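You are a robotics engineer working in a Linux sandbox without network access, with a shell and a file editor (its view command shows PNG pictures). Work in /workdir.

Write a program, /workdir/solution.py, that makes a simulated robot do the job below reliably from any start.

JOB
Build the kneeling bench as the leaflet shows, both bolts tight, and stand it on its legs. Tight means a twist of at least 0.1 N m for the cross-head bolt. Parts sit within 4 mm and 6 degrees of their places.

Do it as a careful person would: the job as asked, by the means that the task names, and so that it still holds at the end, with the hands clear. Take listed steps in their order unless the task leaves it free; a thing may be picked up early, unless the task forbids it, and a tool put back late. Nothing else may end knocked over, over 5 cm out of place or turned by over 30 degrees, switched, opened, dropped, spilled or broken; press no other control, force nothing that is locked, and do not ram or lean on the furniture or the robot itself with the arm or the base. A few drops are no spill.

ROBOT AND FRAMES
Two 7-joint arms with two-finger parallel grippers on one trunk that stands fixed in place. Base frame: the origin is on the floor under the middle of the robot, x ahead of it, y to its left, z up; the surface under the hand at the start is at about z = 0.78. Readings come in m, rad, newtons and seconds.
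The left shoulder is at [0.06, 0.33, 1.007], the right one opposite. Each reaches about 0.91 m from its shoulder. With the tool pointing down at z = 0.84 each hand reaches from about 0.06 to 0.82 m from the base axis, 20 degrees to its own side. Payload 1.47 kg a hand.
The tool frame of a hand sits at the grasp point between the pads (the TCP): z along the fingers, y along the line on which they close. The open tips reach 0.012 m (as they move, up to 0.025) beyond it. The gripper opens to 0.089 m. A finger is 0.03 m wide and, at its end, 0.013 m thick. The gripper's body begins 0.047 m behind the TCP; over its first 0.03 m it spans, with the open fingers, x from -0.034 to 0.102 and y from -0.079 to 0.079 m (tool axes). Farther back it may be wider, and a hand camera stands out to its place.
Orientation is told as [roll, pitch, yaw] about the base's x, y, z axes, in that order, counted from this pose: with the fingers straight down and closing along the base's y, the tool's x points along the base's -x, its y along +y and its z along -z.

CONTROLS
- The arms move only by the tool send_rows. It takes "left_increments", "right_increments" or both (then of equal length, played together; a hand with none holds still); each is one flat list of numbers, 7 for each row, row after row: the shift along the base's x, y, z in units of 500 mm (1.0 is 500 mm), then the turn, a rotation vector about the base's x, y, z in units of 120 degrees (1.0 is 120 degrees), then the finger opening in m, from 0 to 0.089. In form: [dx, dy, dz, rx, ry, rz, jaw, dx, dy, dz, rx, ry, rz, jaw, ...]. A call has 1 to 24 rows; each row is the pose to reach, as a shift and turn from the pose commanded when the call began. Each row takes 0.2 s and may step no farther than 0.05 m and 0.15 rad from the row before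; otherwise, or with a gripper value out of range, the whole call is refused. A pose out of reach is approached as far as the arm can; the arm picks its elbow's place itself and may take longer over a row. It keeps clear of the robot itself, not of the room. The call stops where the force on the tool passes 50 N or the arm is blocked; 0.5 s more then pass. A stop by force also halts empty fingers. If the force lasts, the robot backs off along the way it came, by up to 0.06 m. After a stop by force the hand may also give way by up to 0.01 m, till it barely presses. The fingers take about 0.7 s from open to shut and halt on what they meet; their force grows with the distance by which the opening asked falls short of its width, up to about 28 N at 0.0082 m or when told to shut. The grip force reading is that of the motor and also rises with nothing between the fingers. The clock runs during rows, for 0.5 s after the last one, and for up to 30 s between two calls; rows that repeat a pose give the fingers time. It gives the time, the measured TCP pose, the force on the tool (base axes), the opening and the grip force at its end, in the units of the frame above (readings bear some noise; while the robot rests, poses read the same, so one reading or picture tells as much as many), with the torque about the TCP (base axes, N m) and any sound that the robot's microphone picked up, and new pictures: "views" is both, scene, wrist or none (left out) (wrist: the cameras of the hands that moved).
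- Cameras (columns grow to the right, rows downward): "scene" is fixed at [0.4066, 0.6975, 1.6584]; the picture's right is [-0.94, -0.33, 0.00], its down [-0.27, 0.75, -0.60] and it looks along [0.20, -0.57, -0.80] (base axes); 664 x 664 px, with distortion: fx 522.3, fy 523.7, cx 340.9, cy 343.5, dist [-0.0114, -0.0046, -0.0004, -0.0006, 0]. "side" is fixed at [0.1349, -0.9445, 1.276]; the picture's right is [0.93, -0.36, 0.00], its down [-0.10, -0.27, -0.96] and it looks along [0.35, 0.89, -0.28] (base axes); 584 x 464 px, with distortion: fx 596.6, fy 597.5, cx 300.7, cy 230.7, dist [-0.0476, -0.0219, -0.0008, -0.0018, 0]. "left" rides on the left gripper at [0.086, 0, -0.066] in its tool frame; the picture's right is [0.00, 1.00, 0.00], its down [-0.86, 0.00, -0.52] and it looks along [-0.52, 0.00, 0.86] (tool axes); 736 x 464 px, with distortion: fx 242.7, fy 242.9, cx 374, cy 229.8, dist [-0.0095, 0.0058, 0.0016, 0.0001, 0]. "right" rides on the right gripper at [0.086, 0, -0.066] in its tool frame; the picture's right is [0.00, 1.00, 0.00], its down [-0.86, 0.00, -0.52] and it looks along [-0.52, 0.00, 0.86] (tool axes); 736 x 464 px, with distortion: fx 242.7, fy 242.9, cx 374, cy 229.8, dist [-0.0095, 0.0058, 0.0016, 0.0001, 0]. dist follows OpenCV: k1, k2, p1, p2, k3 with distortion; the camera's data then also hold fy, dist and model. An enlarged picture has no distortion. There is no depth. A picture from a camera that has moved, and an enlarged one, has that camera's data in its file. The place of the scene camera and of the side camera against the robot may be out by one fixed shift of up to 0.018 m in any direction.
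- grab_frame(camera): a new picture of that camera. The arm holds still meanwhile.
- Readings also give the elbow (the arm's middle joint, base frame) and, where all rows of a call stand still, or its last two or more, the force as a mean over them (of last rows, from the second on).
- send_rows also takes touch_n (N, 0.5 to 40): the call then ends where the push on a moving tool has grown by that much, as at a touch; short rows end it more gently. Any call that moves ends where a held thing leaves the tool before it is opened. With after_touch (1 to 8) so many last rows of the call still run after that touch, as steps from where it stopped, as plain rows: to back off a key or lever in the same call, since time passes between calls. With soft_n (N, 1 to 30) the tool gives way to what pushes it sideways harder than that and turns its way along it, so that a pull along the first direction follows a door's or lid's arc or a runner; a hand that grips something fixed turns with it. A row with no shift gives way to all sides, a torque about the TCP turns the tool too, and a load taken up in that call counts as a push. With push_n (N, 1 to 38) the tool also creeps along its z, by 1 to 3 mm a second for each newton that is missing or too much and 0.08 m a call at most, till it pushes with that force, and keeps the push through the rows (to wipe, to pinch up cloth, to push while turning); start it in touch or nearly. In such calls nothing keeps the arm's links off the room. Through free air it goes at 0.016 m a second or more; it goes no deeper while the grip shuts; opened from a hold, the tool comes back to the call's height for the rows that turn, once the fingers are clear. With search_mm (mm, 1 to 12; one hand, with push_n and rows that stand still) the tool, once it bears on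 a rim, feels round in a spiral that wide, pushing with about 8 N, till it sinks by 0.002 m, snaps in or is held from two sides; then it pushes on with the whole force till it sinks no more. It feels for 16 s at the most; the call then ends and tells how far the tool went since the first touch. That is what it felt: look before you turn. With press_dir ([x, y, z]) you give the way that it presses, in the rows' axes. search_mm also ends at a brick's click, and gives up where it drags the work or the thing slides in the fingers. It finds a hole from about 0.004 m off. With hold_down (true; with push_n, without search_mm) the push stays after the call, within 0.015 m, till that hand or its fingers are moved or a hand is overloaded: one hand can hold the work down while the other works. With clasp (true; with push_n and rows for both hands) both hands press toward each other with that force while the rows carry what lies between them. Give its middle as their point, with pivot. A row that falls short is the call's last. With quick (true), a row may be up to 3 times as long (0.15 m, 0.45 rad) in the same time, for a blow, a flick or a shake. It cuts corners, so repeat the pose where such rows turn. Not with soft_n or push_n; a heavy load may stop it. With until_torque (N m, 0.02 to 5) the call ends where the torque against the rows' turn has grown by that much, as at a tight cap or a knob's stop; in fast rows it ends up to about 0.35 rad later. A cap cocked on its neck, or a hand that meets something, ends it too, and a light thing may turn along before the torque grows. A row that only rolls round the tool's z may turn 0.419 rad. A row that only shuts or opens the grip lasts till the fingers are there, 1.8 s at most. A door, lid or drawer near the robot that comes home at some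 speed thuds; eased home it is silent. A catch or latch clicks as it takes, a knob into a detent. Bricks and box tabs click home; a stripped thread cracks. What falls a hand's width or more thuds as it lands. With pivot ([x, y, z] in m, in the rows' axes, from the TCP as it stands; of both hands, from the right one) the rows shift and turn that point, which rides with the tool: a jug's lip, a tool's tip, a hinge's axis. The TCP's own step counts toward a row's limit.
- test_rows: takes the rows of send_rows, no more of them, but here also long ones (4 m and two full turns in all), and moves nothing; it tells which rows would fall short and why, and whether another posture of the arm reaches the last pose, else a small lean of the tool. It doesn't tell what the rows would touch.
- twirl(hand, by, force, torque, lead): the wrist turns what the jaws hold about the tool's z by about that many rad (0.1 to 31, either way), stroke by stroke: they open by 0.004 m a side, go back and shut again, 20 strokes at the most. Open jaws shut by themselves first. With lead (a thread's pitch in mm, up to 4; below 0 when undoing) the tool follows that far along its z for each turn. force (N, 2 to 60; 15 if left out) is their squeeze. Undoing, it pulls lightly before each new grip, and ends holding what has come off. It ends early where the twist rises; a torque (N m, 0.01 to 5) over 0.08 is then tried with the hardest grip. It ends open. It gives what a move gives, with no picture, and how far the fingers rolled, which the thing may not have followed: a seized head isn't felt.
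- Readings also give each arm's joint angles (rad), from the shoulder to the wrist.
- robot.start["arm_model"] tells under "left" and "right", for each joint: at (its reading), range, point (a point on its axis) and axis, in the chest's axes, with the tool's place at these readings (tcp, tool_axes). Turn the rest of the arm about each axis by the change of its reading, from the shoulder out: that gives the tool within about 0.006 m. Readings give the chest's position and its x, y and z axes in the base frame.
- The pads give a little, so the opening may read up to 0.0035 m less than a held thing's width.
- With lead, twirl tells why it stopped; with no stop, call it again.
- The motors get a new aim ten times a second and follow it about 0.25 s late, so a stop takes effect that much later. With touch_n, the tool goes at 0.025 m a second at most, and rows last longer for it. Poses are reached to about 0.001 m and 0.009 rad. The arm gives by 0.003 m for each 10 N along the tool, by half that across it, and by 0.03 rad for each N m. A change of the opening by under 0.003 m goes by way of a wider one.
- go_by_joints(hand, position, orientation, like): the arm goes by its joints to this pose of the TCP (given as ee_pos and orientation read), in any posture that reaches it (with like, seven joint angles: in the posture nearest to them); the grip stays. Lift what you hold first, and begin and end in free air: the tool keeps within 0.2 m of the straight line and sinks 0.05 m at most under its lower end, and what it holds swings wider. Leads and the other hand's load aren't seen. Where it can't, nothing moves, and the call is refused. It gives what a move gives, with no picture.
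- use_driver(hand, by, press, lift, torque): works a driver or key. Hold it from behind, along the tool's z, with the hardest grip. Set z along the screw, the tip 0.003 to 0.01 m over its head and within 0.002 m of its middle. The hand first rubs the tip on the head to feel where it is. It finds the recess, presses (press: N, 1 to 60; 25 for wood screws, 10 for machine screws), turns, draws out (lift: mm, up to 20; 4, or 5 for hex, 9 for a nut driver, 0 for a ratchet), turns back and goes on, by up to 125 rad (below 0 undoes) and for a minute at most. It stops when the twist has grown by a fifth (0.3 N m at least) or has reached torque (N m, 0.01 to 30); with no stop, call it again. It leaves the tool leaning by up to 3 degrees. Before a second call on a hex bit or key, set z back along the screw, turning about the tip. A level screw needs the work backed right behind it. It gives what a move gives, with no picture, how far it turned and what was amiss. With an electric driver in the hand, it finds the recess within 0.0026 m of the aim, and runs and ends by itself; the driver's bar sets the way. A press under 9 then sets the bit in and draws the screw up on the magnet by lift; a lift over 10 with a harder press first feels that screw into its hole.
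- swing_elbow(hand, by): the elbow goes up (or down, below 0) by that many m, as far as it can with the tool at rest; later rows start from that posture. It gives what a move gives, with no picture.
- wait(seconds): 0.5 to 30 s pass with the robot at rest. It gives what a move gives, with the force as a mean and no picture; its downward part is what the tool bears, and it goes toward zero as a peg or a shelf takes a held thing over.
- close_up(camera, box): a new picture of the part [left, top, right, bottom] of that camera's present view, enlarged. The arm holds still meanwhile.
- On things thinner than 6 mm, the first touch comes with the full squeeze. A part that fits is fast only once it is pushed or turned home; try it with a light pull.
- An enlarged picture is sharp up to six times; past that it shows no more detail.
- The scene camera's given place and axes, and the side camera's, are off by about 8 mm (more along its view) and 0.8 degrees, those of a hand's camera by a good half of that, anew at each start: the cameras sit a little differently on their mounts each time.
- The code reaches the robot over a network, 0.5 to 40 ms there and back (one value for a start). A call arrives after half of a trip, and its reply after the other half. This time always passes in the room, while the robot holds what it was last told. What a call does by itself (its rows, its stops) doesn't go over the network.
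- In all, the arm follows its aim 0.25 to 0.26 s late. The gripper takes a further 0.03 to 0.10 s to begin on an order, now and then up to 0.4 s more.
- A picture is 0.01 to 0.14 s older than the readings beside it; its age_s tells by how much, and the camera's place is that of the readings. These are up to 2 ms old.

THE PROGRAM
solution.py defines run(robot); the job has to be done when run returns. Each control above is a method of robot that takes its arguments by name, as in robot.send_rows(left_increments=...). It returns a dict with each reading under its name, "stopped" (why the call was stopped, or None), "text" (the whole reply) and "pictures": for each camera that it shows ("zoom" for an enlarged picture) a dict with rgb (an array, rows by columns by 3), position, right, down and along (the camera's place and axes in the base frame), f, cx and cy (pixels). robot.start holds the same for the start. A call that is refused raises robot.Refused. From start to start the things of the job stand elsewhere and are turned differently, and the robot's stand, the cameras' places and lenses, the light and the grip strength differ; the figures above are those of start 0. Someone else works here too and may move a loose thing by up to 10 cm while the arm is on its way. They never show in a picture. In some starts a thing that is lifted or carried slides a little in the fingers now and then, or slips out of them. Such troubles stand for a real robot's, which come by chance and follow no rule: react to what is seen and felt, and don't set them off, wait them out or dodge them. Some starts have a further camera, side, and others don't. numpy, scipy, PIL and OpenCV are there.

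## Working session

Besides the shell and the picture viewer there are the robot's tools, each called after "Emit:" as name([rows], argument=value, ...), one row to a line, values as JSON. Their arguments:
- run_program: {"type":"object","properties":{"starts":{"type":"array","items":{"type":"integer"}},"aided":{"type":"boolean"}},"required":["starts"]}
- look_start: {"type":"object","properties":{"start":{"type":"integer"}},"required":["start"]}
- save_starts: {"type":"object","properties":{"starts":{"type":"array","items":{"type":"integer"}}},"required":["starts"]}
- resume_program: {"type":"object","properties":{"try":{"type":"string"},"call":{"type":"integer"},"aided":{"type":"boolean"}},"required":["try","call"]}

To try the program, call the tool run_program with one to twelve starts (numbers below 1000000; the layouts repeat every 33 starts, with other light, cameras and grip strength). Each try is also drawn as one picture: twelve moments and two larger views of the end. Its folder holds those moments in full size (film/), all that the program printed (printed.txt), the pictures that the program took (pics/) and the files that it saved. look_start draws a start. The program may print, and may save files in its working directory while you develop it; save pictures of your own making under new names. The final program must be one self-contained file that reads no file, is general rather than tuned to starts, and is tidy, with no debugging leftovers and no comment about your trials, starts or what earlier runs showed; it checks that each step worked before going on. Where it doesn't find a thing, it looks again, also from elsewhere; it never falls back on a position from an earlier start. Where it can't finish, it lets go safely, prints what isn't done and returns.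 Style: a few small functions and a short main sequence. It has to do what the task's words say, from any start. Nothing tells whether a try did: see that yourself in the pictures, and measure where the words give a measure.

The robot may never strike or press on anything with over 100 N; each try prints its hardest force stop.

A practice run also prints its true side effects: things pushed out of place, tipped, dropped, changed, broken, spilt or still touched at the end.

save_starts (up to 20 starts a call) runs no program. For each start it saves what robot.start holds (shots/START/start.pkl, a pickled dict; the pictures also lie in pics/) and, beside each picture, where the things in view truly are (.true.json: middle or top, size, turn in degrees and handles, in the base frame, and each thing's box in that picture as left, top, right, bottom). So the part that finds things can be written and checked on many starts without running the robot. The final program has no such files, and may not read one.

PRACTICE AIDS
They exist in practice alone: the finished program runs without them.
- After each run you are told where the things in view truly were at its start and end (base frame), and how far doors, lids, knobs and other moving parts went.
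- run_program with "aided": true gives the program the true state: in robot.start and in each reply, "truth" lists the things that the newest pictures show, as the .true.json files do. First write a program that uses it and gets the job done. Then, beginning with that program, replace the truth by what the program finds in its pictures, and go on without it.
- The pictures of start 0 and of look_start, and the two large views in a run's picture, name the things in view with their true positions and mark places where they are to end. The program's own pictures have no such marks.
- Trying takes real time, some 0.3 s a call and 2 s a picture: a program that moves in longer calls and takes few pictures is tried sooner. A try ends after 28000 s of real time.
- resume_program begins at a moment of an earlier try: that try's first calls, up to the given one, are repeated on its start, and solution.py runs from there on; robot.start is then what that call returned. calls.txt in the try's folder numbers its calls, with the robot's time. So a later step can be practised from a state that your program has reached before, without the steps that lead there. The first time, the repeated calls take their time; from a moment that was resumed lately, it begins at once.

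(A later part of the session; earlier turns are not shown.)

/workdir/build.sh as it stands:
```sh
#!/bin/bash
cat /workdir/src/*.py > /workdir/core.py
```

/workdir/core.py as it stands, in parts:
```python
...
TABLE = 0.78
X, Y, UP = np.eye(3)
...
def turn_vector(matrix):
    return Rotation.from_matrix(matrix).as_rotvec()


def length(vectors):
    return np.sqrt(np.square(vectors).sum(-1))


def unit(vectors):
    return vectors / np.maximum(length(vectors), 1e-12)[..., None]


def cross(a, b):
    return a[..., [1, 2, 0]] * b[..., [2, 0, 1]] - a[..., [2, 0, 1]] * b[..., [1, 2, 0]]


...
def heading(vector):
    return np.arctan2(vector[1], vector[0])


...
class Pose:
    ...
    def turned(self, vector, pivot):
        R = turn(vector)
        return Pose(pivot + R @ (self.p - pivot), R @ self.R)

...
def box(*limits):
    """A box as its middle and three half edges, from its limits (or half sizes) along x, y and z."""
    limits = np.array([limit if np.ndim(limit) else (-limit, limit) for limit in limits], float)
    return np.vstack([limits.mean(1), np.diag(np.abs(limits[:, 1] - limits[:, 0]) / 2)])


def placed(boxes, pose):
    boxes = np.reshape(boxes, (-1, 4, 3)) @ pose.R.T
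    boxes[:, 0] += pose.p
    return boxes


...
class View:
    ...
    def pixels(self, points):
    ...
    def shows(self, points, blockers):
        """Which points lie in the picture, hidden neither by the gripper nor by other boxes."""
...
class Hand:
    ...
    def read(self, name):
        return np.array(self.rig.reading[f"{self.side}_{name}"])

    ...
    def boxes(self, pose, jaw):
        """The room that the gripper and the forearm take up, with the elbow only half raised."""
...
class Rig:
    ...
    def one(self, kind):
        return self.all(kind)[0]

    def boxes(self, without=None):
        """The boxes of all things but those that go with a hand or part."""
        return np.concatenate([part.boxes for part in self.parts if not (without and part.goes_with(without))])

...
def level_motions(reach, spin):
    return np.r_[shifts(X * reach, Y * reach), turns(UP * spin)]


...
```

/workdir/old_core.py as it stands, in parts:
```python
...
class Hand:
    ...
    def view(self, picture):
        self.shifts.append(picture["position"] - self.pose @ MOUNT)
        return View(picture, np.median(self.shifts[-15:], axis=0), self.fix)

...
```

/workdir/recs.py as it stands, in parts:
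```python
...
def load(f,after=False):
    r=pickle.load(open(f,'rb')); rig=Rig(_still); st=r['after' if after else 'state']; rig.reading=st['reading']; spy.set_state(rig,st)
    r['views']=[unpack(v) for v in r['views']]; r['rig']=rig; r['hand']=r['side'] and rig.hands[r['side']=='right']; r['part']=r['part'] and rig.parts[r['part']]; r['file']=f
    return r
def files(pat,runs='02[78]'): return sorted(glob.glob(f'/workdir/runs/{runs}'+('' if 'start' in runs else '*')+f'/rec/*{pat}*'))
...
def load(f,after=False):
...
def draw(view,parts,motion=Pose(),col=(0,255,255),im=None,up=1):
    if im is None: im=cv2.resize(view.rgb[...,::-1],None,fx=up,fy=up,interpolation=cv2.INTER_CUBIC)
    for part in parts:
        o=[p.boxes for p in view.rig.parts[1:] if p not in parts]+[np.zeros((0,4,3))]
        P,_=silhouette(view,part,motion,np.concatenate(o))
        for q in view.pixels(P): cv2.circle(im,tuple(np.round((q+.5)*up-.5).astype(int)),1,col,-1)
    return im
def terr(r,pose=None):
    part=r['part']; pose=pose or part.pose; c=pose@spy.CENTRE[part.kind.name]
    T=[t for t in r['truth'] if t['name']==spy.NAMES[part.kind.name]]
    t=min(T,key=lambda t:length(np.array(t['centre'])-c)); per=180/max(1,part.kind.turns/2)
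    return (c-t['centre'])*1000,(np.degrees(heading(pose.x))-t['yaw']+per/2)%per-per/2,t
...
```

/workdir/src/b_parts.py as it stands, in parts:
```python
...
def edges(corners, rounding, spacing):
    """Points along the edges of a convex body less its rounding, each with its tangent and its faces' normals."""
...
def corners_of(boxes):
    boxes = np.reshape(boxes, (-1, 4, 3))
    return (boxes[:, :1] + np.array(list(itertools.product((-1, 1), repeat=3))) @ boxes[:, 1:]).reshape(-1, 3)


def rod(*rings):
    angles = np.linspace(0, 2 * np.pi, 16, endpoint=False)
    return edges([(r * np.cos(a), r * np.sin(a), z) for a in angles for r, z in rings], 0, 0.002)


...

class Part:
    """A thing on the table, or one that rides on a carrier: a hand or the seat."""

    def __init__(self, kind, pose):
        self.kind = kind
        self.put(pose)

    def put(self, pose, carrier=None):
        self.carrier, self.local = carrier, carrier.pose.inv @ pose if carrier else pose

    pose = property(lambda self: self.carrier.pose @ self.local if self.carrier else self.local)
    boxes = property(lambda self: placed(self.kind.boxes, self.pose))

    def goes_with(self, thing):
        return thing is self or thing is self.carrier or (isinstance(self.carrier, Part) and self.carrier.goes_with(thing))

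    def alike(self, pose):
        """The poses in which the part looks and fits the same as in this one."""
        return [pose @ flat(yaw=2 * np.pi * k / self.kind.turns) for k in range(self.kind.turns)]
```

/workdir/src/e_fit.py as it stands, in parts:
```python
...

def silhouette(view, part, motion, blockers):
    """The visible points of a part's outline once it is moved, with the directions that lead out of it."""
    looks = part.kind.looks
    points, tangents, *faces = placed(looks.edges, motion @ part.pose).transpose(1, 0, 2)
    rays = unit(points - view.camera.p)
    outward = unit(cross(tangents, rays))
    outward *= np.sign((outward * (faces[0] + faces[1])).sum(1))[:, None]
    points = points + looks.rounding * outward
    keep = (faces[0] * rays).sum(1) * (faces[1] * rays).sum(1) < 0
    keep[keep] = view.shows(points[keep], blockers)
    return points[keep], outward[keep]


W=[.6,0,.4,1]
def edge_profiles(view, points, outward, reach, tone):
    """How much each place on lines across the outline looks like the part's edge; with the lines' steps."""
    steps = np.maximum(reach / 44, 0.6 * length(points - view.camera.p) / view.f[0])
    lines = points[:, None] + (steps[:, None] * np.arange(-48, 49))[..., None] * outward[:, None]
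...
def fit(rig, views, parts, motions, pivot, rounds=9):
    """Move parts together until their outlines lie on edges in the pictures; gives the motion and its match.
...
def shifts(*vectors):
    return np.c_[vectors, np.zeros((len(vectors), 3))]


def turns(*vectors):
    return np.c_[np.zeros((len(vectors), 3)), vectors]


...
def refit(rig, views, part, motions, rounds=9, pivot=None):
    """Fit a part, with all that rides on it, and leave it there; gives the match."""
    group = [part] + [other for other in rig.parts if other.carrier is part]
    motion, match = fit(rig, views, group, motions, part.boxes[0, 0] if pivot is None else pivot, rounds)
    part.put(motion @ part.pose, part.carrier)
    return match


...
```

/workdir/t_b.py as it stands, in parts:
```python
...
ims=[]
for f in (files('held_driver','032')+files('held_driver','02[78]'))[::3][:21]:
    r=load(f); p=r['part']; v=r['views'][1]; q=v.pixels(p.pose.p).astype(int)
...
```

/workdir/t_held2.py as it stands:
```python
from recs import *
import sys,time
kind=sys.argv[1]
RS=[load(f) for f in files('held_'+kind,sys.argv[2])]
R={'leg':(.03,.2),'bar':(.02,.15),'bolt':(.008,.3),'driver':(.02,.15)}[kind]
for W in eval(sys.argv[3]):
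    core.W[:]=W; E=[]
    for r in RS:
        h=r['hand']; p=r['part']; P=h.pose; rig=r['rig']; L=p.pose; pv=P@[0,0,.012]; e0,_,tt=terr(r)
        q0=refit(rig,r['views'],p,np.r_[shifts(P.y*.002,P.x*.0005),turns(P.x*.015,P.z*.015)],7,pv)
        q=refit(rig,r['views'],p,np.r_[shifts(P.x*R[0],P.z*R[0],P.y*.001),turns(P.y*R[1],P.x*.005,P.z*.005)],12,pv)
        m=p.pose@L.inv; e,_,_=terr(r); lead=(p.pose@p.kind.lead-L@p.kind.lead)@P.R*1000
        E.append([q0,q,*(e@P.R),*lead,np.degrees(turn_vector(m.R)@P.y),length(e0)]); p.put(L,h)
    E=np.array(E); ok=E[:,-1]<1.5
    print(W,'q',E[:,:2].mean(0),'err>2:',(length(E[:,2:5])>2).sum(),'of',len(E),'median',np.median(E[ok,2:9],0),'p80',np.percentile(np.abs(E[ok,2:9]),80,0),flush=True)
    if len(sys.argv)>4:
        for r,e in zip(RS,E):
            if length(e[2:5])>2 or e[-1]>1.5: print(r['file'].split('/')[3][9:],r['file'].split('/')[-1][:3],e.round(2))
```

View /workdir/pics/m.png

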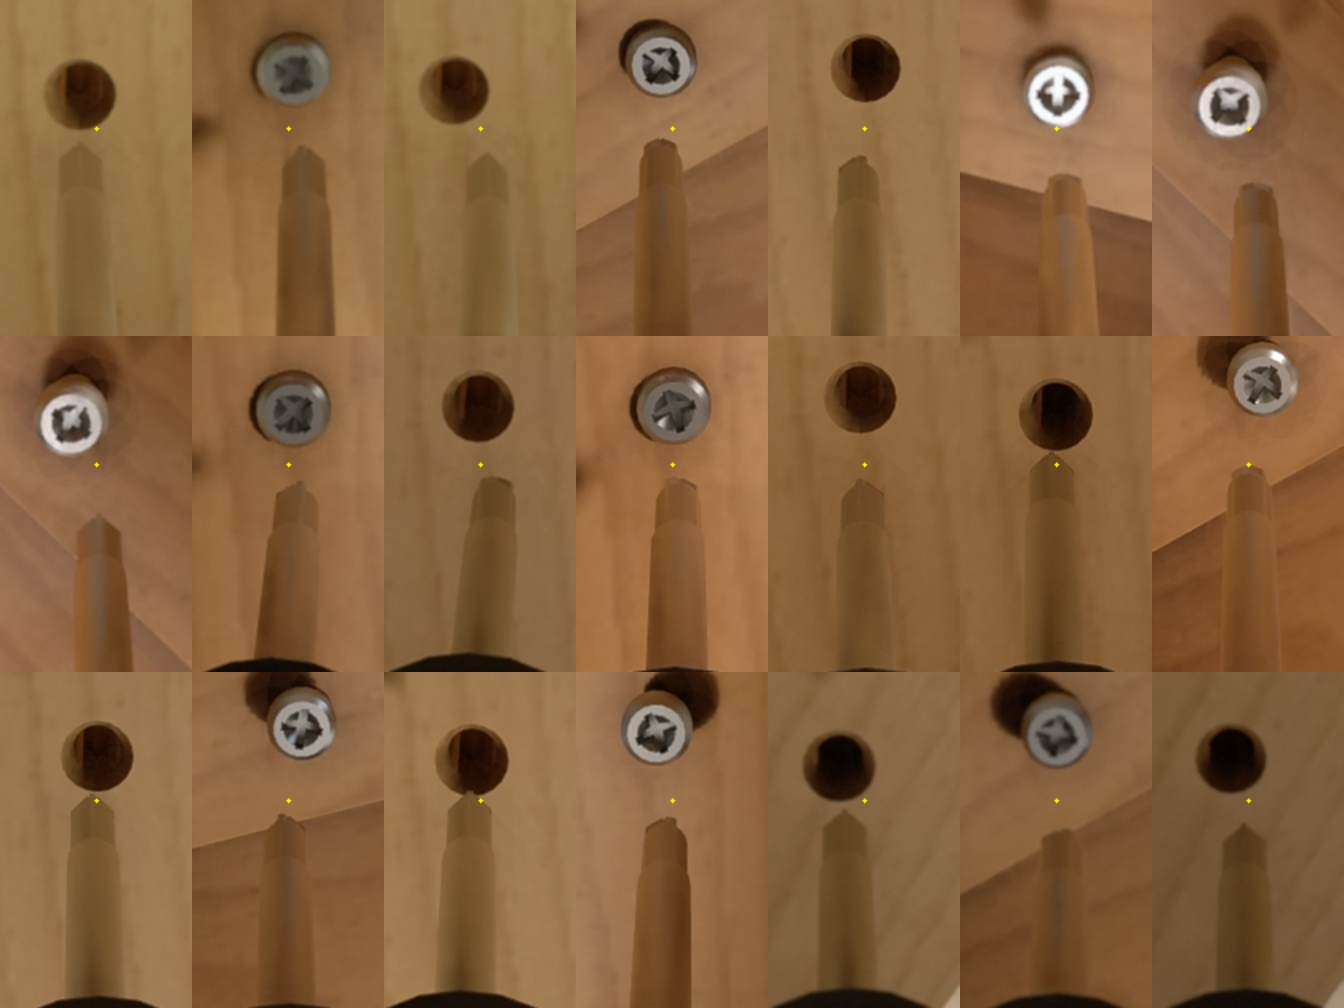

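```bash
cd /workdir && python - <<'E'
s=open('src/b_parts.py').read()
a=s.index('def rod('); b=s.index('class Part')
s=s[:a]+'''def rod(*rings, open_top=False):
    """The edges of a round body through rings of some radius and height."""
    angles = np.linspace(0, 2 * np.pi, 16, endpoint=False)
    rows = edges([(r * np.cos(a), r * np.sin(a), z) for a in angles for r, z in rings], 0, 0.001)
    return rows[rows[:, 2:, 2].max(1) < 0.99] if open_top else rows


def rims(bodies, places):
    """The rims of some hollows in a top face, as points and tangents."""
    rows = bodies[(bodies[:, 2, 2] > 0.99) != (bodies[:, 3, 2] > 0.99), :2]
    return np.concatenate([rows + [place, (0, 0, 0)] for place in places])


# The seat's frame lies on its upturned face, x to the robot's left and y toward the robot.
SEAT_TOP, LEG_FOOT, DRIVER_TIP = TABLE + 0.02, TABLE + 0.014, TABLE + 0.006
SLOT_DEPTH, LEG_FACE = 0.012, 0.009
SLOTS = np.array([[-0.16, 0, -SLOT_DEPTH], [0.16, 0, -SLOT_DEPTH]])
INSERTS = np.array([[-0.085, 0, 0], [0.085, 0, 0]])
BAR_HOLES = INSERTS + UP * 0.009
MORTISE, BAR_RESTS = 0.020, 0.019
BOLT_LOOSE, BOLT_TIGHT = 0.0375, 0.032

# boxes: for keeping clear; turns: like poses about z; width and jaw: at and before a grip; lead: the point that
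# enters an opening first; slip: how far it may move in the fingers (across, down, in pitch).
Kind = namedtuple("Kind", "name boxes looks turns width jaw lead slip", defaults=(None, 1, 0.0, 0.0, (0, 0, 0), None))
# tone: weights for the logarithms of red, green and blue that give a high sum on the thing and a low one on the table.
Looks = namedtuple("Looks", "edges rounding tone marks least", defaults=(np.zeros((0, 2, 3)), 0.3))
CHERRY, RED, YELLOW, GREEN, STEEL = np.array([(16, -24, 8), (2, -2, 0), (-3, 6, -3), (-4, 4, 0), (-4, 0, 4)], np.float32)

SEAT_BOX, BAR_BOX = box(0.21, 0.08, (-0.02, 0)), box(0.183, 0.018, 0.009)
DRIVER_BOX = box(0.021, 0.021, (0.11, 0.22))
LEG_CORNERS = [(x, y, z) for x in (-0.009, 0.009) for y, z in ((-0.065, 0), (0.065, 0), (0.065, 0.156), (-0.065, 0.174))]
BAR_CORNERS = corners_of([box(0.171, 0.018, 0.009), box(0.183, 0.015, 0.006)])
SLOT_RIMS = rims(edges(corners_of(box(0.0095, 0.0655, (0, SLOT_DEPTH))), 0, 0.001), SLOTS)
HOLE_RIMS = rims(rod((0.0033, -0.01), (0.0033, 0)), BAR_HOLES)
BOLT_EDGES = np.concatenate([rod((0.0042, 0), (0.0052, -0.001), (0.0052, -0.004)),
                             rod((0.003, -0.008), (0.003, -0.038), (0.002, -0.039), open_top=True)])

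SEAT = Kind("seat", [SEAT_BOX], Looks(edges(corners_of(SEAT_BOX), 0.003, 0.0005), 0.003, CHERRY, SLOT_RIMS))
LEG = Kind("leg", [box(0.009, 0.065, (0, 0.174))], Looks(edges(LEG_CORNERS, 0.0015, 0.0003), 0.0015, CHERRY),
           1, 0.018, 0.04, (0, 0.065, 0), (0.015, 0.03, 0.2))
BAR = Kind("locking bar", [BAR_BOX], Looks(edges(BAR_CORNERS, 0.001, 0.0005), 0.001, CHERRY, HOLE_RIMS),
           2, 0.036, 0.052, (0.183, 0, 0), (0.006, 0.008, 0.15))
BOLT = Kind("bolt", [box(0.0045, 0.0045, (-0.039, 0))], Looks(BOLT_EDGES, 0, STEEL),
            24, 0.011, 0.024, (0, 0, -0.039), (0.0004, 0.005, 0.25))
DRIVER = Kind("electric driver", [DRIVER_BOX, box(0.013, 0.013, (0.086, 0.11)), box(0.004, 0.004, (0, 0.086))],
              Looks(edges(corners_of(DRIVER_BOX), 0.006, 0.0003), 0.006, RED), 4, 0.042, 0.066, slip=(0.004, 0.015, 0.1))
BIT = Kind("bit", DRIVER.boxes, Looks(rod((0.0008, 0), (0.0025, 0.004), (0.0025, 0.018), open_top=True), 0, np.float32([-3, -3, -3])))
HAND_DRIVER = Kind("hand driver", [box(0.016, 0.016, (0, 0.19))], Looks(rod((0.014, 0.12), (0.014, 0.186)), 0, YELLOW), 24)
TOOL_BLOCK = Kind("tool block", [box(0.095, 0.035, (0, 0.07))])
HOLDER = Kind("leg holder", [box(0.095, 0.08, (0, 0.03))])
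MAT = Kind("mat", [box(0.305, 0.09, (0, 0.125))],
           Looks(edges(corners_of(box(0.305, 0.085, (0.03, 0.05))), 0, 0.002), 0, GREEN, least=0.15), 2)
TABLE_TOP = Kind("table", [box(1.5, 1.5, (-0.1, 0))])


'''+s[b:]
open('src/b_parts.py','w').write(s)
s=open('src/e_fit.py').read()
a=s.index('def silhouette'); b=s.index('W=[')
s=s[:a]+'''def silhouette(view, part, motion, blockers):
    """The visible points of a part's outline and marks once it is moved, with the directions that lead out."""
    looks, pose = part.kind.looks, motion @ part.pose
    points, tangents, *faces = placed(looks.edges, pose).transpose(1, 0, 2)
    rays = unit(points - view.camera.p)
    outward = unit(cross(tangents, rays))
    outward *= np.sign((outward * (faces[0] + faces[1])).sum(1))[:, None]
    keep = (faces[0] * rays).sum(1) * (faces[1] * rays).sum(1) < 0
    points, outward = (points + looks.rounding * outward)[keep], outward[keep]
    if len(looks.marks) and unit(view.camera.p - pose.p) @ pose.z > 0.2:
        marks, tangents = pose @ looks.marks[:, 0], looks.marks[:, 1] @ pose.R.T
        points, outward = np.r_[points, marks], np.r_[outward, unit(cross(tangents, marks - view.camera.p))]
    keep = view.shows(points, blockers)
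    return points[keep], outward[keep]


'''+s[b:]
open('src/e_fit.py','w').write(s)
E
./build.sh; cat > t_c.py <<'E'
from recs import *
core.W[:]=[0,0,1,.6]
R=[load(f) for f in files('held_bolt','032')][::2]
def score(hr,top,hh,sr,ch,L):
    K=BOLT._replace(looks=Looks(np.concatenate([rod((top,0),(hr,-.001),(hr,-hh)),rod((sr,-.012),(sr,-L+ch),(sr-ch,-L),open_top=True)]),0,STEEL)); Q=[];Z=[]
    for r in R:
        p=r['part']; p.kind=K; P=r['hand'].pose
        m,q=fit(r['rig'],r['views'][1:],[p],np.r_[shifts(P.y*.001,P.x*.001),turns(P.y*.02)],p.pose.p,6); Q.append(q); Z.append(np.r_[(m@p.pose.p-p.pose.p)@P.R*1000,np.degrees(turn_vector(m.R)@P.y)])
    return np.mean(Q),np.median(Z,0)
x=np.array([.0052,.0042,.004,.003,.001,.039]); d=[.00015,.0004,.0005,.0001,.0004,.0006]; best=score(*x)
for it in range(2):
  for i in range(6):
    for sg in(1,-1):
        while True:
            y=x.copy(); y[i]+=sg*d[i]
            if y[4]<1e-4: break
            s=score(*y)
            if s[0]>best[0]: x,best=y,s
            else: break
  print(x*1000,best,flush=True)
E
cat > t_bit.py <<'E'
from recs import *
core.W[:]=[.7,0,.3,1]
ims=[]
for f in (files('held_driver','032')+files('held_driver','02[78]'))[1::2][:32]:
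    r=load(f); p=r['part']; P=r['hand'].pose; v=r['views'][1]; p.kind=BIT; L=p.pose
    q=refit(r['rig'],[v],p,turns(P.y*.035,P.x*.015),9,p.pose@[0,0,.17]); c=v.pixels(L.p).astype(int)+150
    im=cv2.copyMakeBorder(draw(v,[p]),150,150,150,150,0)[c[1]-60:c[1]+90,c[0]-50:c[0]+50].copy(); cv2.putText(im,'%.2f'%q,(0,12),0,.4,(255,255,255)); ims.append(cv2.resize(im,None,fx=1.4,fy=1.4))
cv2.imwrite('pics/m.png',np.vstack([np.hstack(ims[i:i+8]) for i in (0,8,16,24)]))
E
export OMP_NUM_THREADS=1; python t_c.py > /tmp/0.txt & python t_bit.py; python t_held2.py bar 032 '[[0,0,1,.6]]' v | sed 's/\[ */[/g; s/  */ /g'; wait; cat /tmp/0.txt
```

```text
[0, 0, 1, 0.6] q [0.75 0.75] err>2: 7 of 41 median [0.79 -0.08 -0.33 0.56 -0.05 0.1 -0.22] p80 [1.34 0.52 1.43 1.8 1. 2.52 0.74]
12 013 [0.75 0.69 6.61 0.04 0.98 5.8 0.98 18.22 -5.24 0.55]
12 014 [0.62 0.82 1.37 -0.31 -0.21 0.25 -1.2 17.39 -3.75 5.69]
12 018 [0.66 0.72 0.47 -1.9 0.26 3.46 -2.79 14.51 3.15 4.5 ]
14 024 [0.75 0.76 2.27 -0.4 -0.9 0.7 -0.8 -0.13 0.24 1.58]
15 018 [0.71 0.76 0.45 -0.34 -1.53 1.49 -0.96 -3.86 -0.53 1.52]
15 022 [0.7 0.71 0.64 -1.02 -2.13 0.76 -0.09 0.39 -0.74 0.63]
16 013 [0.74 0.75 -0.27 -0.06 0.22 0.59 -0.16 -2.34 0.36 1.65]
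17 018 [0.73 0.63 -0.37 -0.05 -8.77 -2.56 -0.56 -19.3 -3.37 0.63]
18 017 [0.77 0.7 1.11 0.01 -7.97 -0.68 -1.34 -20.85 -4.19 0.69]
18 018 [0.74 0.64 -1.34 0.25 -9.72 -4.2 -1.83 -29.7 -6.45 1.12]
18 024 [0.76 0.77 2.37 0.27 -0.92 1.8 0.11 -2.5 -0.57 0.63]
[ 5.35  4.6   4.    2.9   1.8  39.  ] (np.float64(0.6335605790404997), array([ 0.72, -0.42,  0.  , -0.62]))
[ 5.35  4.6   4.    2.9   1.8  39.  ] (np.float64(0.6335605790404997), array([ 0.72, -0.42,  0.  , -0.62]))
```

View /workdir/pics/m.png

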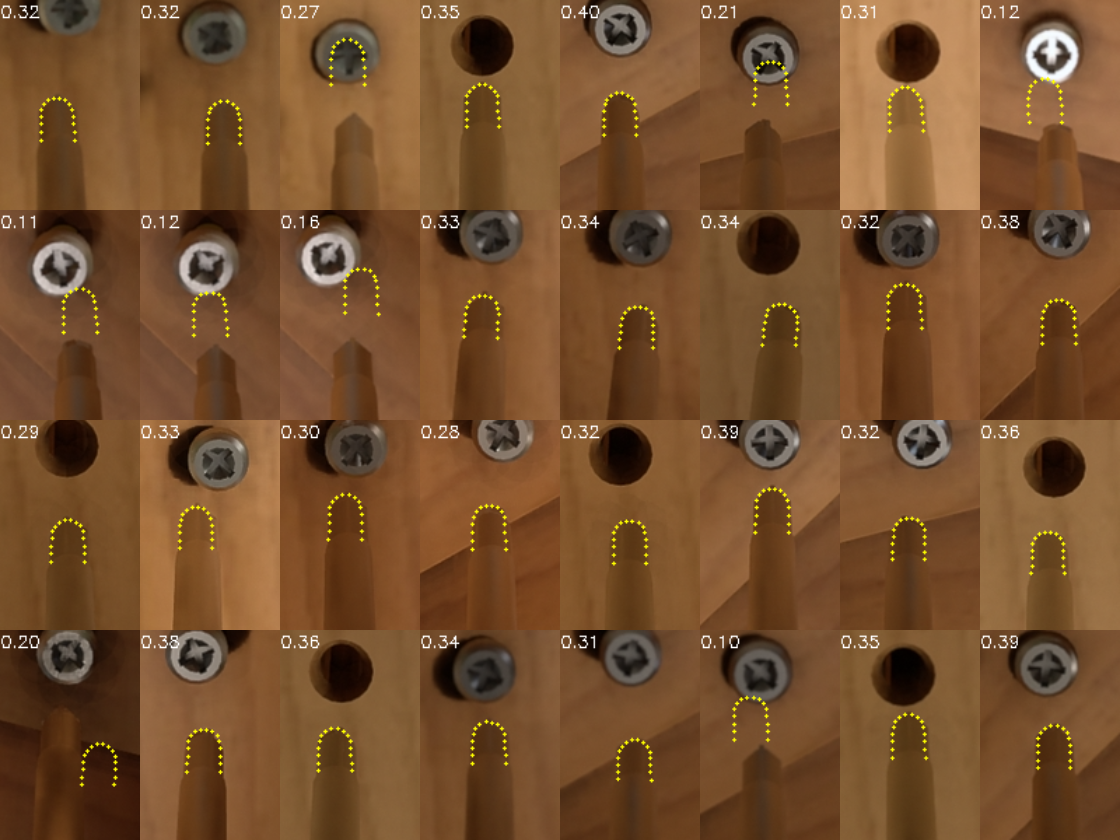

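```bash
cd /workdir && python - <<'E'
s=open('src/b_parts.py').read()
s=s.replace('''rod((0.0042, 0), (0.0052, -0.001), (0.0052, -0.004)),
                             rod((0.003, -0.008), (0.003, -0.038), (0.002, -0.039), open_top=True)''','''rod((0.0046, 0), (0.0054, -0.001), (0.0054, -0.004)),
                             rod((0.0029, -0.012), (0.0029, -0.0375), (0.0015, -0.039), open_top=True)''')
open('src/b_parts.py','w').write(s)
E
./build.sh; cat > t_loc.py <<'E'
from recs import *
import sys
pat=sys.argv[1]; RS=[load(f) for f in files(pat,'032')][::int(sys.argv[3])]
for W in eval(sys.argv[2]):
    core.W[:]=W; E=[]; rng=np.random.default_rng(0)
    for r in RS:
        p=r['part'] or r['rig'].one(SEAT); r['part']=p; rig=r['rig']; L=p.pose; size=length(p.kind.boxes[0][1:3]).max()
        e0,y0,t=terr(r); d=rng.uniform(-.004,.004,3); p.put(L.turned(UP*d[2]/max(size,.05),L.p)+d*[1,1,0],p.carrier)
        q=refit(rig,r['views'],p,level_motions(.006,.006/size)); e,dy,_=terr(r)
        E.append([q,*e[:2],dy if p.kind is not BOLT else 0,*(p.pose.p-L.p)[:2]*1000,np.degrees(heading((p.pose@L.inv).x)) if p.kind is not BOLT else 0,length(e0[:2])]); p.put(L,p.carrier)
    E=np.array(E); ok=E[:,-1]<.8
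    print(pat,W,'q',np.percentile(E[:,0],[0,50]),'err>1.5:',(length(E[:,1:3])>1.5).sum(),'of',len(E),'mean',E[:,1:4].mean(0),'p90',np.percentile(np.abs(E[:,1:4]),90,0),'moved p90',np.percentile(np.abs(E[ok,4:7]),90,0) if ok.any() else '',flush=True)
    if len(sys.argv)>4:
        for r,e in zip(RS,E):
            if length(e[1:3])>1.5 or abs(e[3])>1.5: print('  ',r['file'].split('/')[3][9:],r['file'].split('/')[-1][:3],e.round(2))
E
export OMP_NUM_THREADS=1; WS='[[0,0,1,.6],[.6,0,.4,1],[.2,.2,.6,.6]]'; (python t_loc.py seat_seat $WS 2; python t_loc.py bar_bar $WS 1; python t_loc.py bench $WS 1) > /tmp/0.txt & (for k in sight_leg sight_bar sight_bolt sight_driver; do python t_loc.py $k $WS 1; done) > /tmp/1.txt; wait; cat /tmp/0.txt /tmp/1.txt | sed 's/\[ */[/g; s/  */ /g'
```

```text
seat_seat [0, 0, 1, 0.6] q [0.39 0.75] err>1.5: 9 of 25 mean [0.3 0.41 -0.1 ] p90 [1.58 2.24 0.58] moved p90 [1.58 1.9 0.33]
seat_seat [0.6, 0, 0.4, 1] q [0.27 0.38] err>1.5: 11 of 25 mean [0.49 0.55 -0.11] p90 [2.12 6.77 0.81] moved p90 [1.96 7.44 0.95]
seat_seat [0.2, 0.2, 0.6, 0.6] q [0.36 0.58] err>1.5: 7 of 25 mean [0.35 0.03 -0.16] p90 [0.99 1.92 0.46] moved p90 [1.55 1.49 0.35]
bar_bar [0, 0, 1, 0.6] q [0.86 0.88] err>1.5: 0 of 12 mean [-0.15 0.19 -0.05] p90 [0.58 0.59 0.19] moved p90 [0.42 0.58 0.19]
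bar_bar [0.6, 0, 0.4, 1] q [0.16 0.2 ] err>1.5: 7 of 12 mean [3.94 1.37 -0.14] p90 [10.81 4.33 1.83] moved p90 [11.03 5.1 1.98]
bar_bar [0.2, 0.2, 0.6, 0.6] q [0.55 0.63] err>1.5: 0 of 12 mean [-0.15 0.15 -0.04] p90 [0.63 0.56 0.17] moved p90 [0.45 0.59 0.2 ]
bench [0, 0, 1, 0.6] q [0.66 0.76] err>1.5: 2 of 4 mean [0.1 0.4 -0.1] p90 [0.86 1.89 0.48] moved p90 [0.05 2.13 0.08]
bench [0.6, 0, 0.4, 1] q [0.36 0.38] err>1.5: 1 of 4 mean [-0.72 -0.07 -0.17] p90 [1.98 0.58 0.34] moved p90 [1.4 0.31 0.18]
bench [0.2, 0.2, 0.6, 0.6] q [0.51 0.58] err>1.5: 0 of 4 mean [-0.14 0.08 -0.07] p90 [0.8 0.86 0.37] moved p90 [0.63 0.72 0.01]
sight_leg [0, 0, 1, 0.6] q [0.58 0.7 ] err>1.5: 6 of 19 mean [0.71 1.2 -1.13] p90 [1.93 2.72 2.5 ] moved p90 [1.55 0.8 0.44]
sight_leg [0.6, 0, 0.4, 1] q [0.28 0.4 ] err>1.5: 3 of 19 mean [0.85 1.17 -1.06] p90 [2.37 2.77 3.13] moved p90 [1.65 0.77 0.6 ]
sight_leg [0.2, 0.2, 0.6, 0.6] q [0.4 0.54] err>1.5: 4 of 19 mean [0.55 0.96 -0.84] p90 [1.95 2.64 2.47] moved p90 [1.65 0.8 0.44]
sight_bar [0, 0, 1, 0.6] q [0.73 0.77] err>1.5: 0 of 28 mean [-0.36 -0.11 -0.03] p90 [0.97 0.77 0.33] moved p90 [0.88 0.82 0.15]
sight_bar [0.6, 0, 0.4, 1] q [0.15 0.33] err>1.5: 17 of 28 mean [2.5 -0.58 -0.01] p90 [8.15 4.24 0.74] moved p90 [8.76 7.28 0.83]
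sight_bar [0.2, 0.2, 0.6, 0.6] q [0.52 0.57] err>1.5: 3 of 28 mean [-0.45 -0.12 -0.02] p90 [1.25 0.82 0.38] moved p90 [1.19 0.84 0.2 ]
sight_bolt [0, 0, 1, 0.6] q [0.68 0.72] err>1.5: 0 of 11 mean [-0.01 0.09 0. ] p90 [0.34 0.54 0. ] moved p90 [0.82 0.65 0. ]
sight_bolt [0.6, 0, 0.4, 1] q [0.2 0.35] err>1.5: 1 of 11 mean [-0.33 0.05 0. ] p90 [0.42 0.75 0. ] moved p90 [0.82 0.76 0. ]
sight_bolt [0.2, 0.2, 0.6, 0.6] q [0.48 0.52] err>1.5: 0 of 11 mean [-0. 0.11 0. ] p90 [0.38 0.6 0. ] moved p90 [0.82 0.68 0. ]
sight_driver [0, 0, 1, 0.6] q [0.7 0.79] err>1.5: 3 of 7 mean [-1.38 -0.16 0.82] p90 [1.63 0.46 1.54] moved p90 [1.65 0.37 1.59]
sight_driver [0.6, 0, 0.4, 1] q [0.45 0.53] err>1.5: 5 of 7 mean [-1.46 -0.05 0.26] p90 [1.66 0.63 0.82] moved p90 [1.65 0.71 0.52]
sight_driver [0.2, 0.2, 0.6, 0.6] q [0.56 0.64] err>1.5: 3 of 7 mean [-1.4 -0.06 0.31] p90 [1.58 0.63 0.9 ] moved p90 [1.62 0.67 0.67]
```

```bash
cd /workdir && ls && wc -l src/*.py && cat build.sh && cat src/a_geometry.py src/b_parts.py
```

```text
__pycache__
build.sh
cal0.py
cal1.py
core.py
dbg.py
dbg2.py
dev.py
exp_legs.py
fake.py
last.py
lay.py
lib.py
mont.py
old
old_core.py
pics
recs.py
runs
shots
solution.py
spy.py
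src
start0
stubs.py
t_a.py
t_b.py
t_bit.py
t_c.py
t_calfeas.py
t_col.py
t_cov.py
t_dist.py
t_find.py
t_held.py
t_held2.py
t_loc.py
t_seat0.py
t_show.py
t_slice.py
t_survey.py
x0.npy
  131 src/a_geometry.py
   97 src/b_parts.py
  228 src/c_robot.py
  108 src/d_plan.py
  162 src/e_fit.py
  104 src/f_sight.py
  385 src/g_steps.py
   26 src/h_main.py
 1241 total
#!/bin/bash
cat /workdir/src/*.py > /workdir/core.py
"""Builds the kneeling bench (legs, locking bar, two bolts) and stands it on its legs."""
import functools
import itertools
from collections import namedtuple

import cv2
import numpy as np
from scipy import ndimage
from scipy.optimize import least_squares
from scipy.spatial import ConvexHull
from scipy.spatial.transform import Rotation

TABLE = 0.78
X, Y, UP = np.eye(3)


class Trouble(Exception):
    """A step did not work out."""


# ---------------------------------------------------------------- geometry (m, rad)

def first(items):
    return items[0]


def turn(vector):
    return Rotation.from_rotvec(vector).as_matrix()


def turn_vector(matrix):
    return Rotation.from_matrix(matrix).as_rotvec()


def length(vectors):
    return np.sqrt(np.square(vectors).sum(-1))


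def unit(vectors):
    return vectors / np.maximum(length(vectors), 1e-12)[..., None]


def cross(a, b):
    return a[..., [1, 2, 0]] * b[..., [2, 0, 1]] - a[..., [2, 0, 1]] * b[..., [1, 2, 0]]


def wrap(angle):
    return (angle + np.pi) % (2 * np.pi) - np.pi


def heading(vector):
    return np.arctan2(vector[1], vector[0])


def at_height(point, z):
    return np.array([point[0], point[1], z])


class Pose:
    """A rigid frame; pose @ pose chains frames and pose @ points maps points out of it."""

    def __init__(self, p=(0, 0, 0), R=np.eye(3)):
        self.p, self.R = np.array(p, float), np.array(R, float)

    def __matmul__(self, other):
        if isinstance(other, Pose):
            return Pose(self @ other.p, self.R @ other.R)
        return np.asarray(other, float) @ self.R.T + self.p

    def __add__(self, shift):
        return Pose(self.p + shift, self.R)

    x = property(lambda self: self.R[:, 0])
    y = property(lambda self: self.R[:, 1])
    z = property(lambda self: self.R[:, 2])
    inv = property(lambda self: Pose(-self.p @ self.R, self.R.T))

    def at_height(self, z):
        return Pose(at_height(self.p, z), self.R)

    def turned(self, vector, pivot):
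        R = turn(vector)
        return Pose(pivot + R @ (self.p - pivot), R @ self.R)

    def near(self, other, tolerance):
        return length(self.p - other.p) < tolerance and length(turn_vector(self.R @ other.R.T)) < 6 * tolerance


def flat(point=(0, 0, 0), yaw=0.0):
    return Pose(point, turn(UP * yaw))


def glide(start, goal, speed, spin=0.0, pivot=None):
    """Poses, one a row, from start to goal; spin is the part of the turn made about the vertical."""
    swing = turn_vector(goal.R @ (turn(UP * spin) @ start.R).T)
    arm = np.zeros(3) if pivot is None else start.inv @ pivot
    shift, angle = goal @ arm - start @ arm, abs(spin) + length(swing)
    rows = max((length(shift) + angle * length(arm)) / (0.2 * speed), angle / min(0.13, speed), 1e-3)
    steps = np.ones(int(np.ceil(rows)))
    if len(steps) > 2:
        steps = np.r_[0.4, steps, 0.4]
    parts = np.cumsum(steps)[:, None] / steps.sum()
    turns = turn(parts * swing) @ turn(parts * UP * spin) @ start.R
    return [Pose(start @ arm + part * shift - R @ arm, R) for part, R in zip(parts, turns)]


def box(*limits):
    """A box as its middle and three half edges, from its limits (or half sizes) along x, y and z."""
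    limits = np.array([limit if np.ndim(limit) else (-limit, limit) for limit in limits], float)
    return np.vstack([limits.mean(1), np.diag(np.abs(limits[:, 1] - limits[:, 0]) / 2)])


def placed(boxes, pose):
    boxes = np.reshape(boxes, (-1, 4, 3)) @ pose.R.T
    boxes[:, 0] += pose.p
    return boxes


def gaps(movers, obstacles):
    """For each obstacle box, how far it is at least from the nearest moving box (at most 0.05)."""
    apart = movers[:, None, 0] - obstacles[None, :, 0]
    spans = np.abs(movers[:, 1:]).sum(1)[:, None] + np.abs(obstacles[:, 1:]).sum(1)[None]
    i, j = np.nonzero((np.abs(apart) - spans).max(2) < 0.05)
    edges = np.concatenate([movers[i, 1:], obstacles[j, 1:]], 1)
    across = cross(edges[:, :3, None], edges[:, None, 3:]).reshape(-1, 9, 3)
    axes = unit(np.concatenate([edges, across + 1e-9 * edges[:, :1]], 1))
    between = np.abs(axes @ apart[i, j, :, None])[..., 0] - np.abs(axes @ edges.transpose(0, 2, 1)).sum(2)
    result = np.full(len(obstacles), 0.05)
    np.minimum.at(result, j, between.max(1))
    return result


# ---------------------------------------------------------------- the things of the job

def edges(corners, rounding, spacing):
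    """Points along the edges of a convex body less its rounding, each with its tangent and its faces' normals."""
    corners = np.array(corners, float)
    hull, rows = ConvexHull(corners - rounding * np.sign(corners - corners.mean(0))), []
    for (i, k), j in np.ndenumerate(hull.neighbors):
        normals = hull.equations[[i, j], :3]
        a, b = hull.points[np.delete(hull.simplices[i], k)]
        if i < j and normals[0] @ normals[1] < 0.999:
            count = int(np.ceil(np.sqrt(length(b - a) / spacing)))
            rows += [[a + (b - a) * (n + 0.5) / count, unit(b - a), *normals] for n in range(count)]
    return np.array(rows)


def corners_of(boxes):
    boxes = np.reshape(boxes, (-1, 4, 3))
    return (boxes[:, :1] + np.array(list(itertools.product((-1, 1), repeat=3))) @ boxes[:, 1:]).reshape(-1, 3)


def rod(*rings, open_top=False):
    """The edges of a round body through rings of some radius and height."""
    angles = np.linspace(0, 2 * np.pi, 16, endpoint=False)
    rows = edges([(r * np.cos(a), r * np.sin(a), z) for a in angles for r, z in rings], 0, 0.001)
    return rows[rows[:, 2:, 2].max(1) < 0.99] if open_top else rows


def rims(bodies, places):
    """The rims of some hollows in a top face, as points and tangents."""
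    rows = bodies[(bodies[:, 2, 2] > 0.99) != (bodies[:, 3, 2] > 0.99), :2]
    return np.concatenate([rows + [place, (0, 0, 0)] for place in places])


# The seat's frame lies on its upturned face, x to the robot's left and y toward the robot.
SEAT_TOP, LEG_FOOT, DRIVER_TIP = TABLE + 0.02, TABLE + 0.014, TABLE + 0.006
SLOT_DEPTH, LEG_FACE = 0.012, 0.009
SLOTS = np.array([[-0.16, 0, -SLOT_DEPTH], [0.16, 0, -SLOT_DEPTH]])
INSERTS = np.array([[-0.085, 0, 0], [0.085, 0, 0]])
BAR_HOLES = INSERTS + UP * 0.009
MORTISE, BAR_RESTS = 0.020, 0.019
BOLT_LOOSE, BOLT_TIGHT = 0.0375, 0.032

# boxes: for keeping clear; turns: like poses about z; width and jaw: at and before a grip; lead: the point that
# enters an opening first; slip: how far it may move in the fingers (across, down, in pitch).
Kind = namedtuple("Kind", "name boxes looks turns width jaw lead slip", defaults=(None, 1, 0.0, 0.0, (0, 0, 0), None))
# tone: weights for the logarithms of red, green and blue that give a high sum on the thing and a low one on the table.
Looks = namedtuple("Looks", "edges rounding tone marks least", defaults=(np.zeros((0, 2, 3)), 0.3))
CHERRY, RED, YELLOW, GREEN, STEEL = np.array([(16, -24, 8), (2, -2, 0), (-3, 6, -3), (-4, 4, 0), (-4, 0, 4)], np.float32)

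SEAT_BOX, BAR_BOX = box(0.21, 0.08, (-0.02, 0)), box(0.183, 0.018, 0.009)
DRIVER_BOX = box(0.021, 0.021, (0.11, 0.22))
LEG_CORNERS = [(x, y, z) for x in (-0.009, 0.009) for y, z in ((-0.065, 0), (0.065, 0), (0.065, 0.156), (-0.065, 0.174))]
BAR_CORNERS = corners_of([box(0.171, 0.018, 0.009), box(0.183, 0.015, 0.006)])
SLOT_RIMS = rims(edges(corners_of(box(0.0095, 0.0655, (0, SLOT_DEPTH))), 0, 0.001), SLOTS)
HOLE_RIMS = rims(rod((0.0033, -0.01), (0.0033, 0)), BAR_HOLES)
BOLT_EDGES = np.concatenate([rod((0.0046, 0), (0.0054, -0.001), (0.0054, -0.004)),
                             rod((0.0029, -0.012), (0.0029, -0.0375), (0.0015, -0.039), open_top=True)])

SEAT = Kind("seat", [SEAT_BOX], Looks(edges(corners_of(SEAT_BOX), 0.003, 0.0005), 0.003, CHERRY, SLOT_RIMS))
LEG = Kind("leg", [box(0.009, 0.065, (0, 0.174))], Looks(edges(LEG_CORNERS, 0.0015, 0.0003), 0.0015, CHERRY),
           1, 0.018, 0.04, (0, 0.065, 0), (0.015, 0.03, 0.2))
BAR = Kind("locking bar", [BAR_BOX], Looks(edges(BAR_CORNERS, 0.001, 0.0005), 0.001, CHERRY, HOLE_RIMS),
           2, 0.036, 0.052, (0.183, 0, 0), (0.006, 0.008, 0.15))
BOLT = Kind("bolt", [box(0.0045, 0.0045, (-0.039, 0))], Looks(BOLT_EDGES, 0, STEEL),
            24, 0.011, 0.024, (0, 0, -0.039), (0.0004, 0.005, 0.25))
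DRIVER = Kind("electric driver", [DRIVER_BOX, box(0.013, 0.013, (0.086, 0.11)), box(0.004, 0.004, (0, 0.086))],
              Looks(edges(corners_of(DRIVER_BOX), 0.006, 0.0003), 0.006, RED), 4, 0.042, 0.066, slip=(0.004, 0.015, 0.1))
BIT = Kind("bit", DRIVER.boxes, Looks(rod((0.0008, 0), (0.0025, 0.004), (0.0025, 0.018), open_top=True), 0, np.float32([-3, -3, -3])))
HAND_DRIVER = Kind("hand driver", [box(0.016, 0.016, (0, 0.19))], Looks(rod((0.014, 0.12), (0.014, 0.186)), 0, YELLOW), 24)
TOOL_BLOCK = Kind("tool block", [box(0.095, 0.035, (0, 0.07))])
HOLDER = Kind("leg holder", [box(0.095, 0.08, (0, 0.03))])
MAT = Kind("mat", [box(0.305, 0.09, (0, 0.125))],
           Looks(edges(corners_of(box(0.305, 0.085, (0.03, 0.05))), 0, 0.002), 0, GREEN, least=0.15), 2)
TABLE_TOP = Kind("table", [box(1.5, 1.5, (-0.1, 0))])


class Part:
    """A thing on the table, or one that rides on a carrier: a hand or the seat."""

    def __init__(self, kind, pose):
        self.kind = kind
        self.put(pose)

    def put(self, pose, carrier=None):
        self.carrier, self.local = carrier, carrier.pose.inv @ pose if carrier else pose

    pose = property(lambda self: self.carrier.pose @ self.local if self.carrier else self.local)
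    boxes = property(lambda self: placed(self.kind.boxes, self.pose))

    def goes_with(self, thing):
        return thing is self or thing is self.carrier or (isinstance(self.carrier, Part) and self.carrier.goes_with(thing))

    def alike(self, pose):
        """The poses in which the part looks and fits the same as in this one."""
        return [pose @ flat(yaw=2 * np.pi * k / self.kind.turns) for k in range(self.kind.turns)]
```

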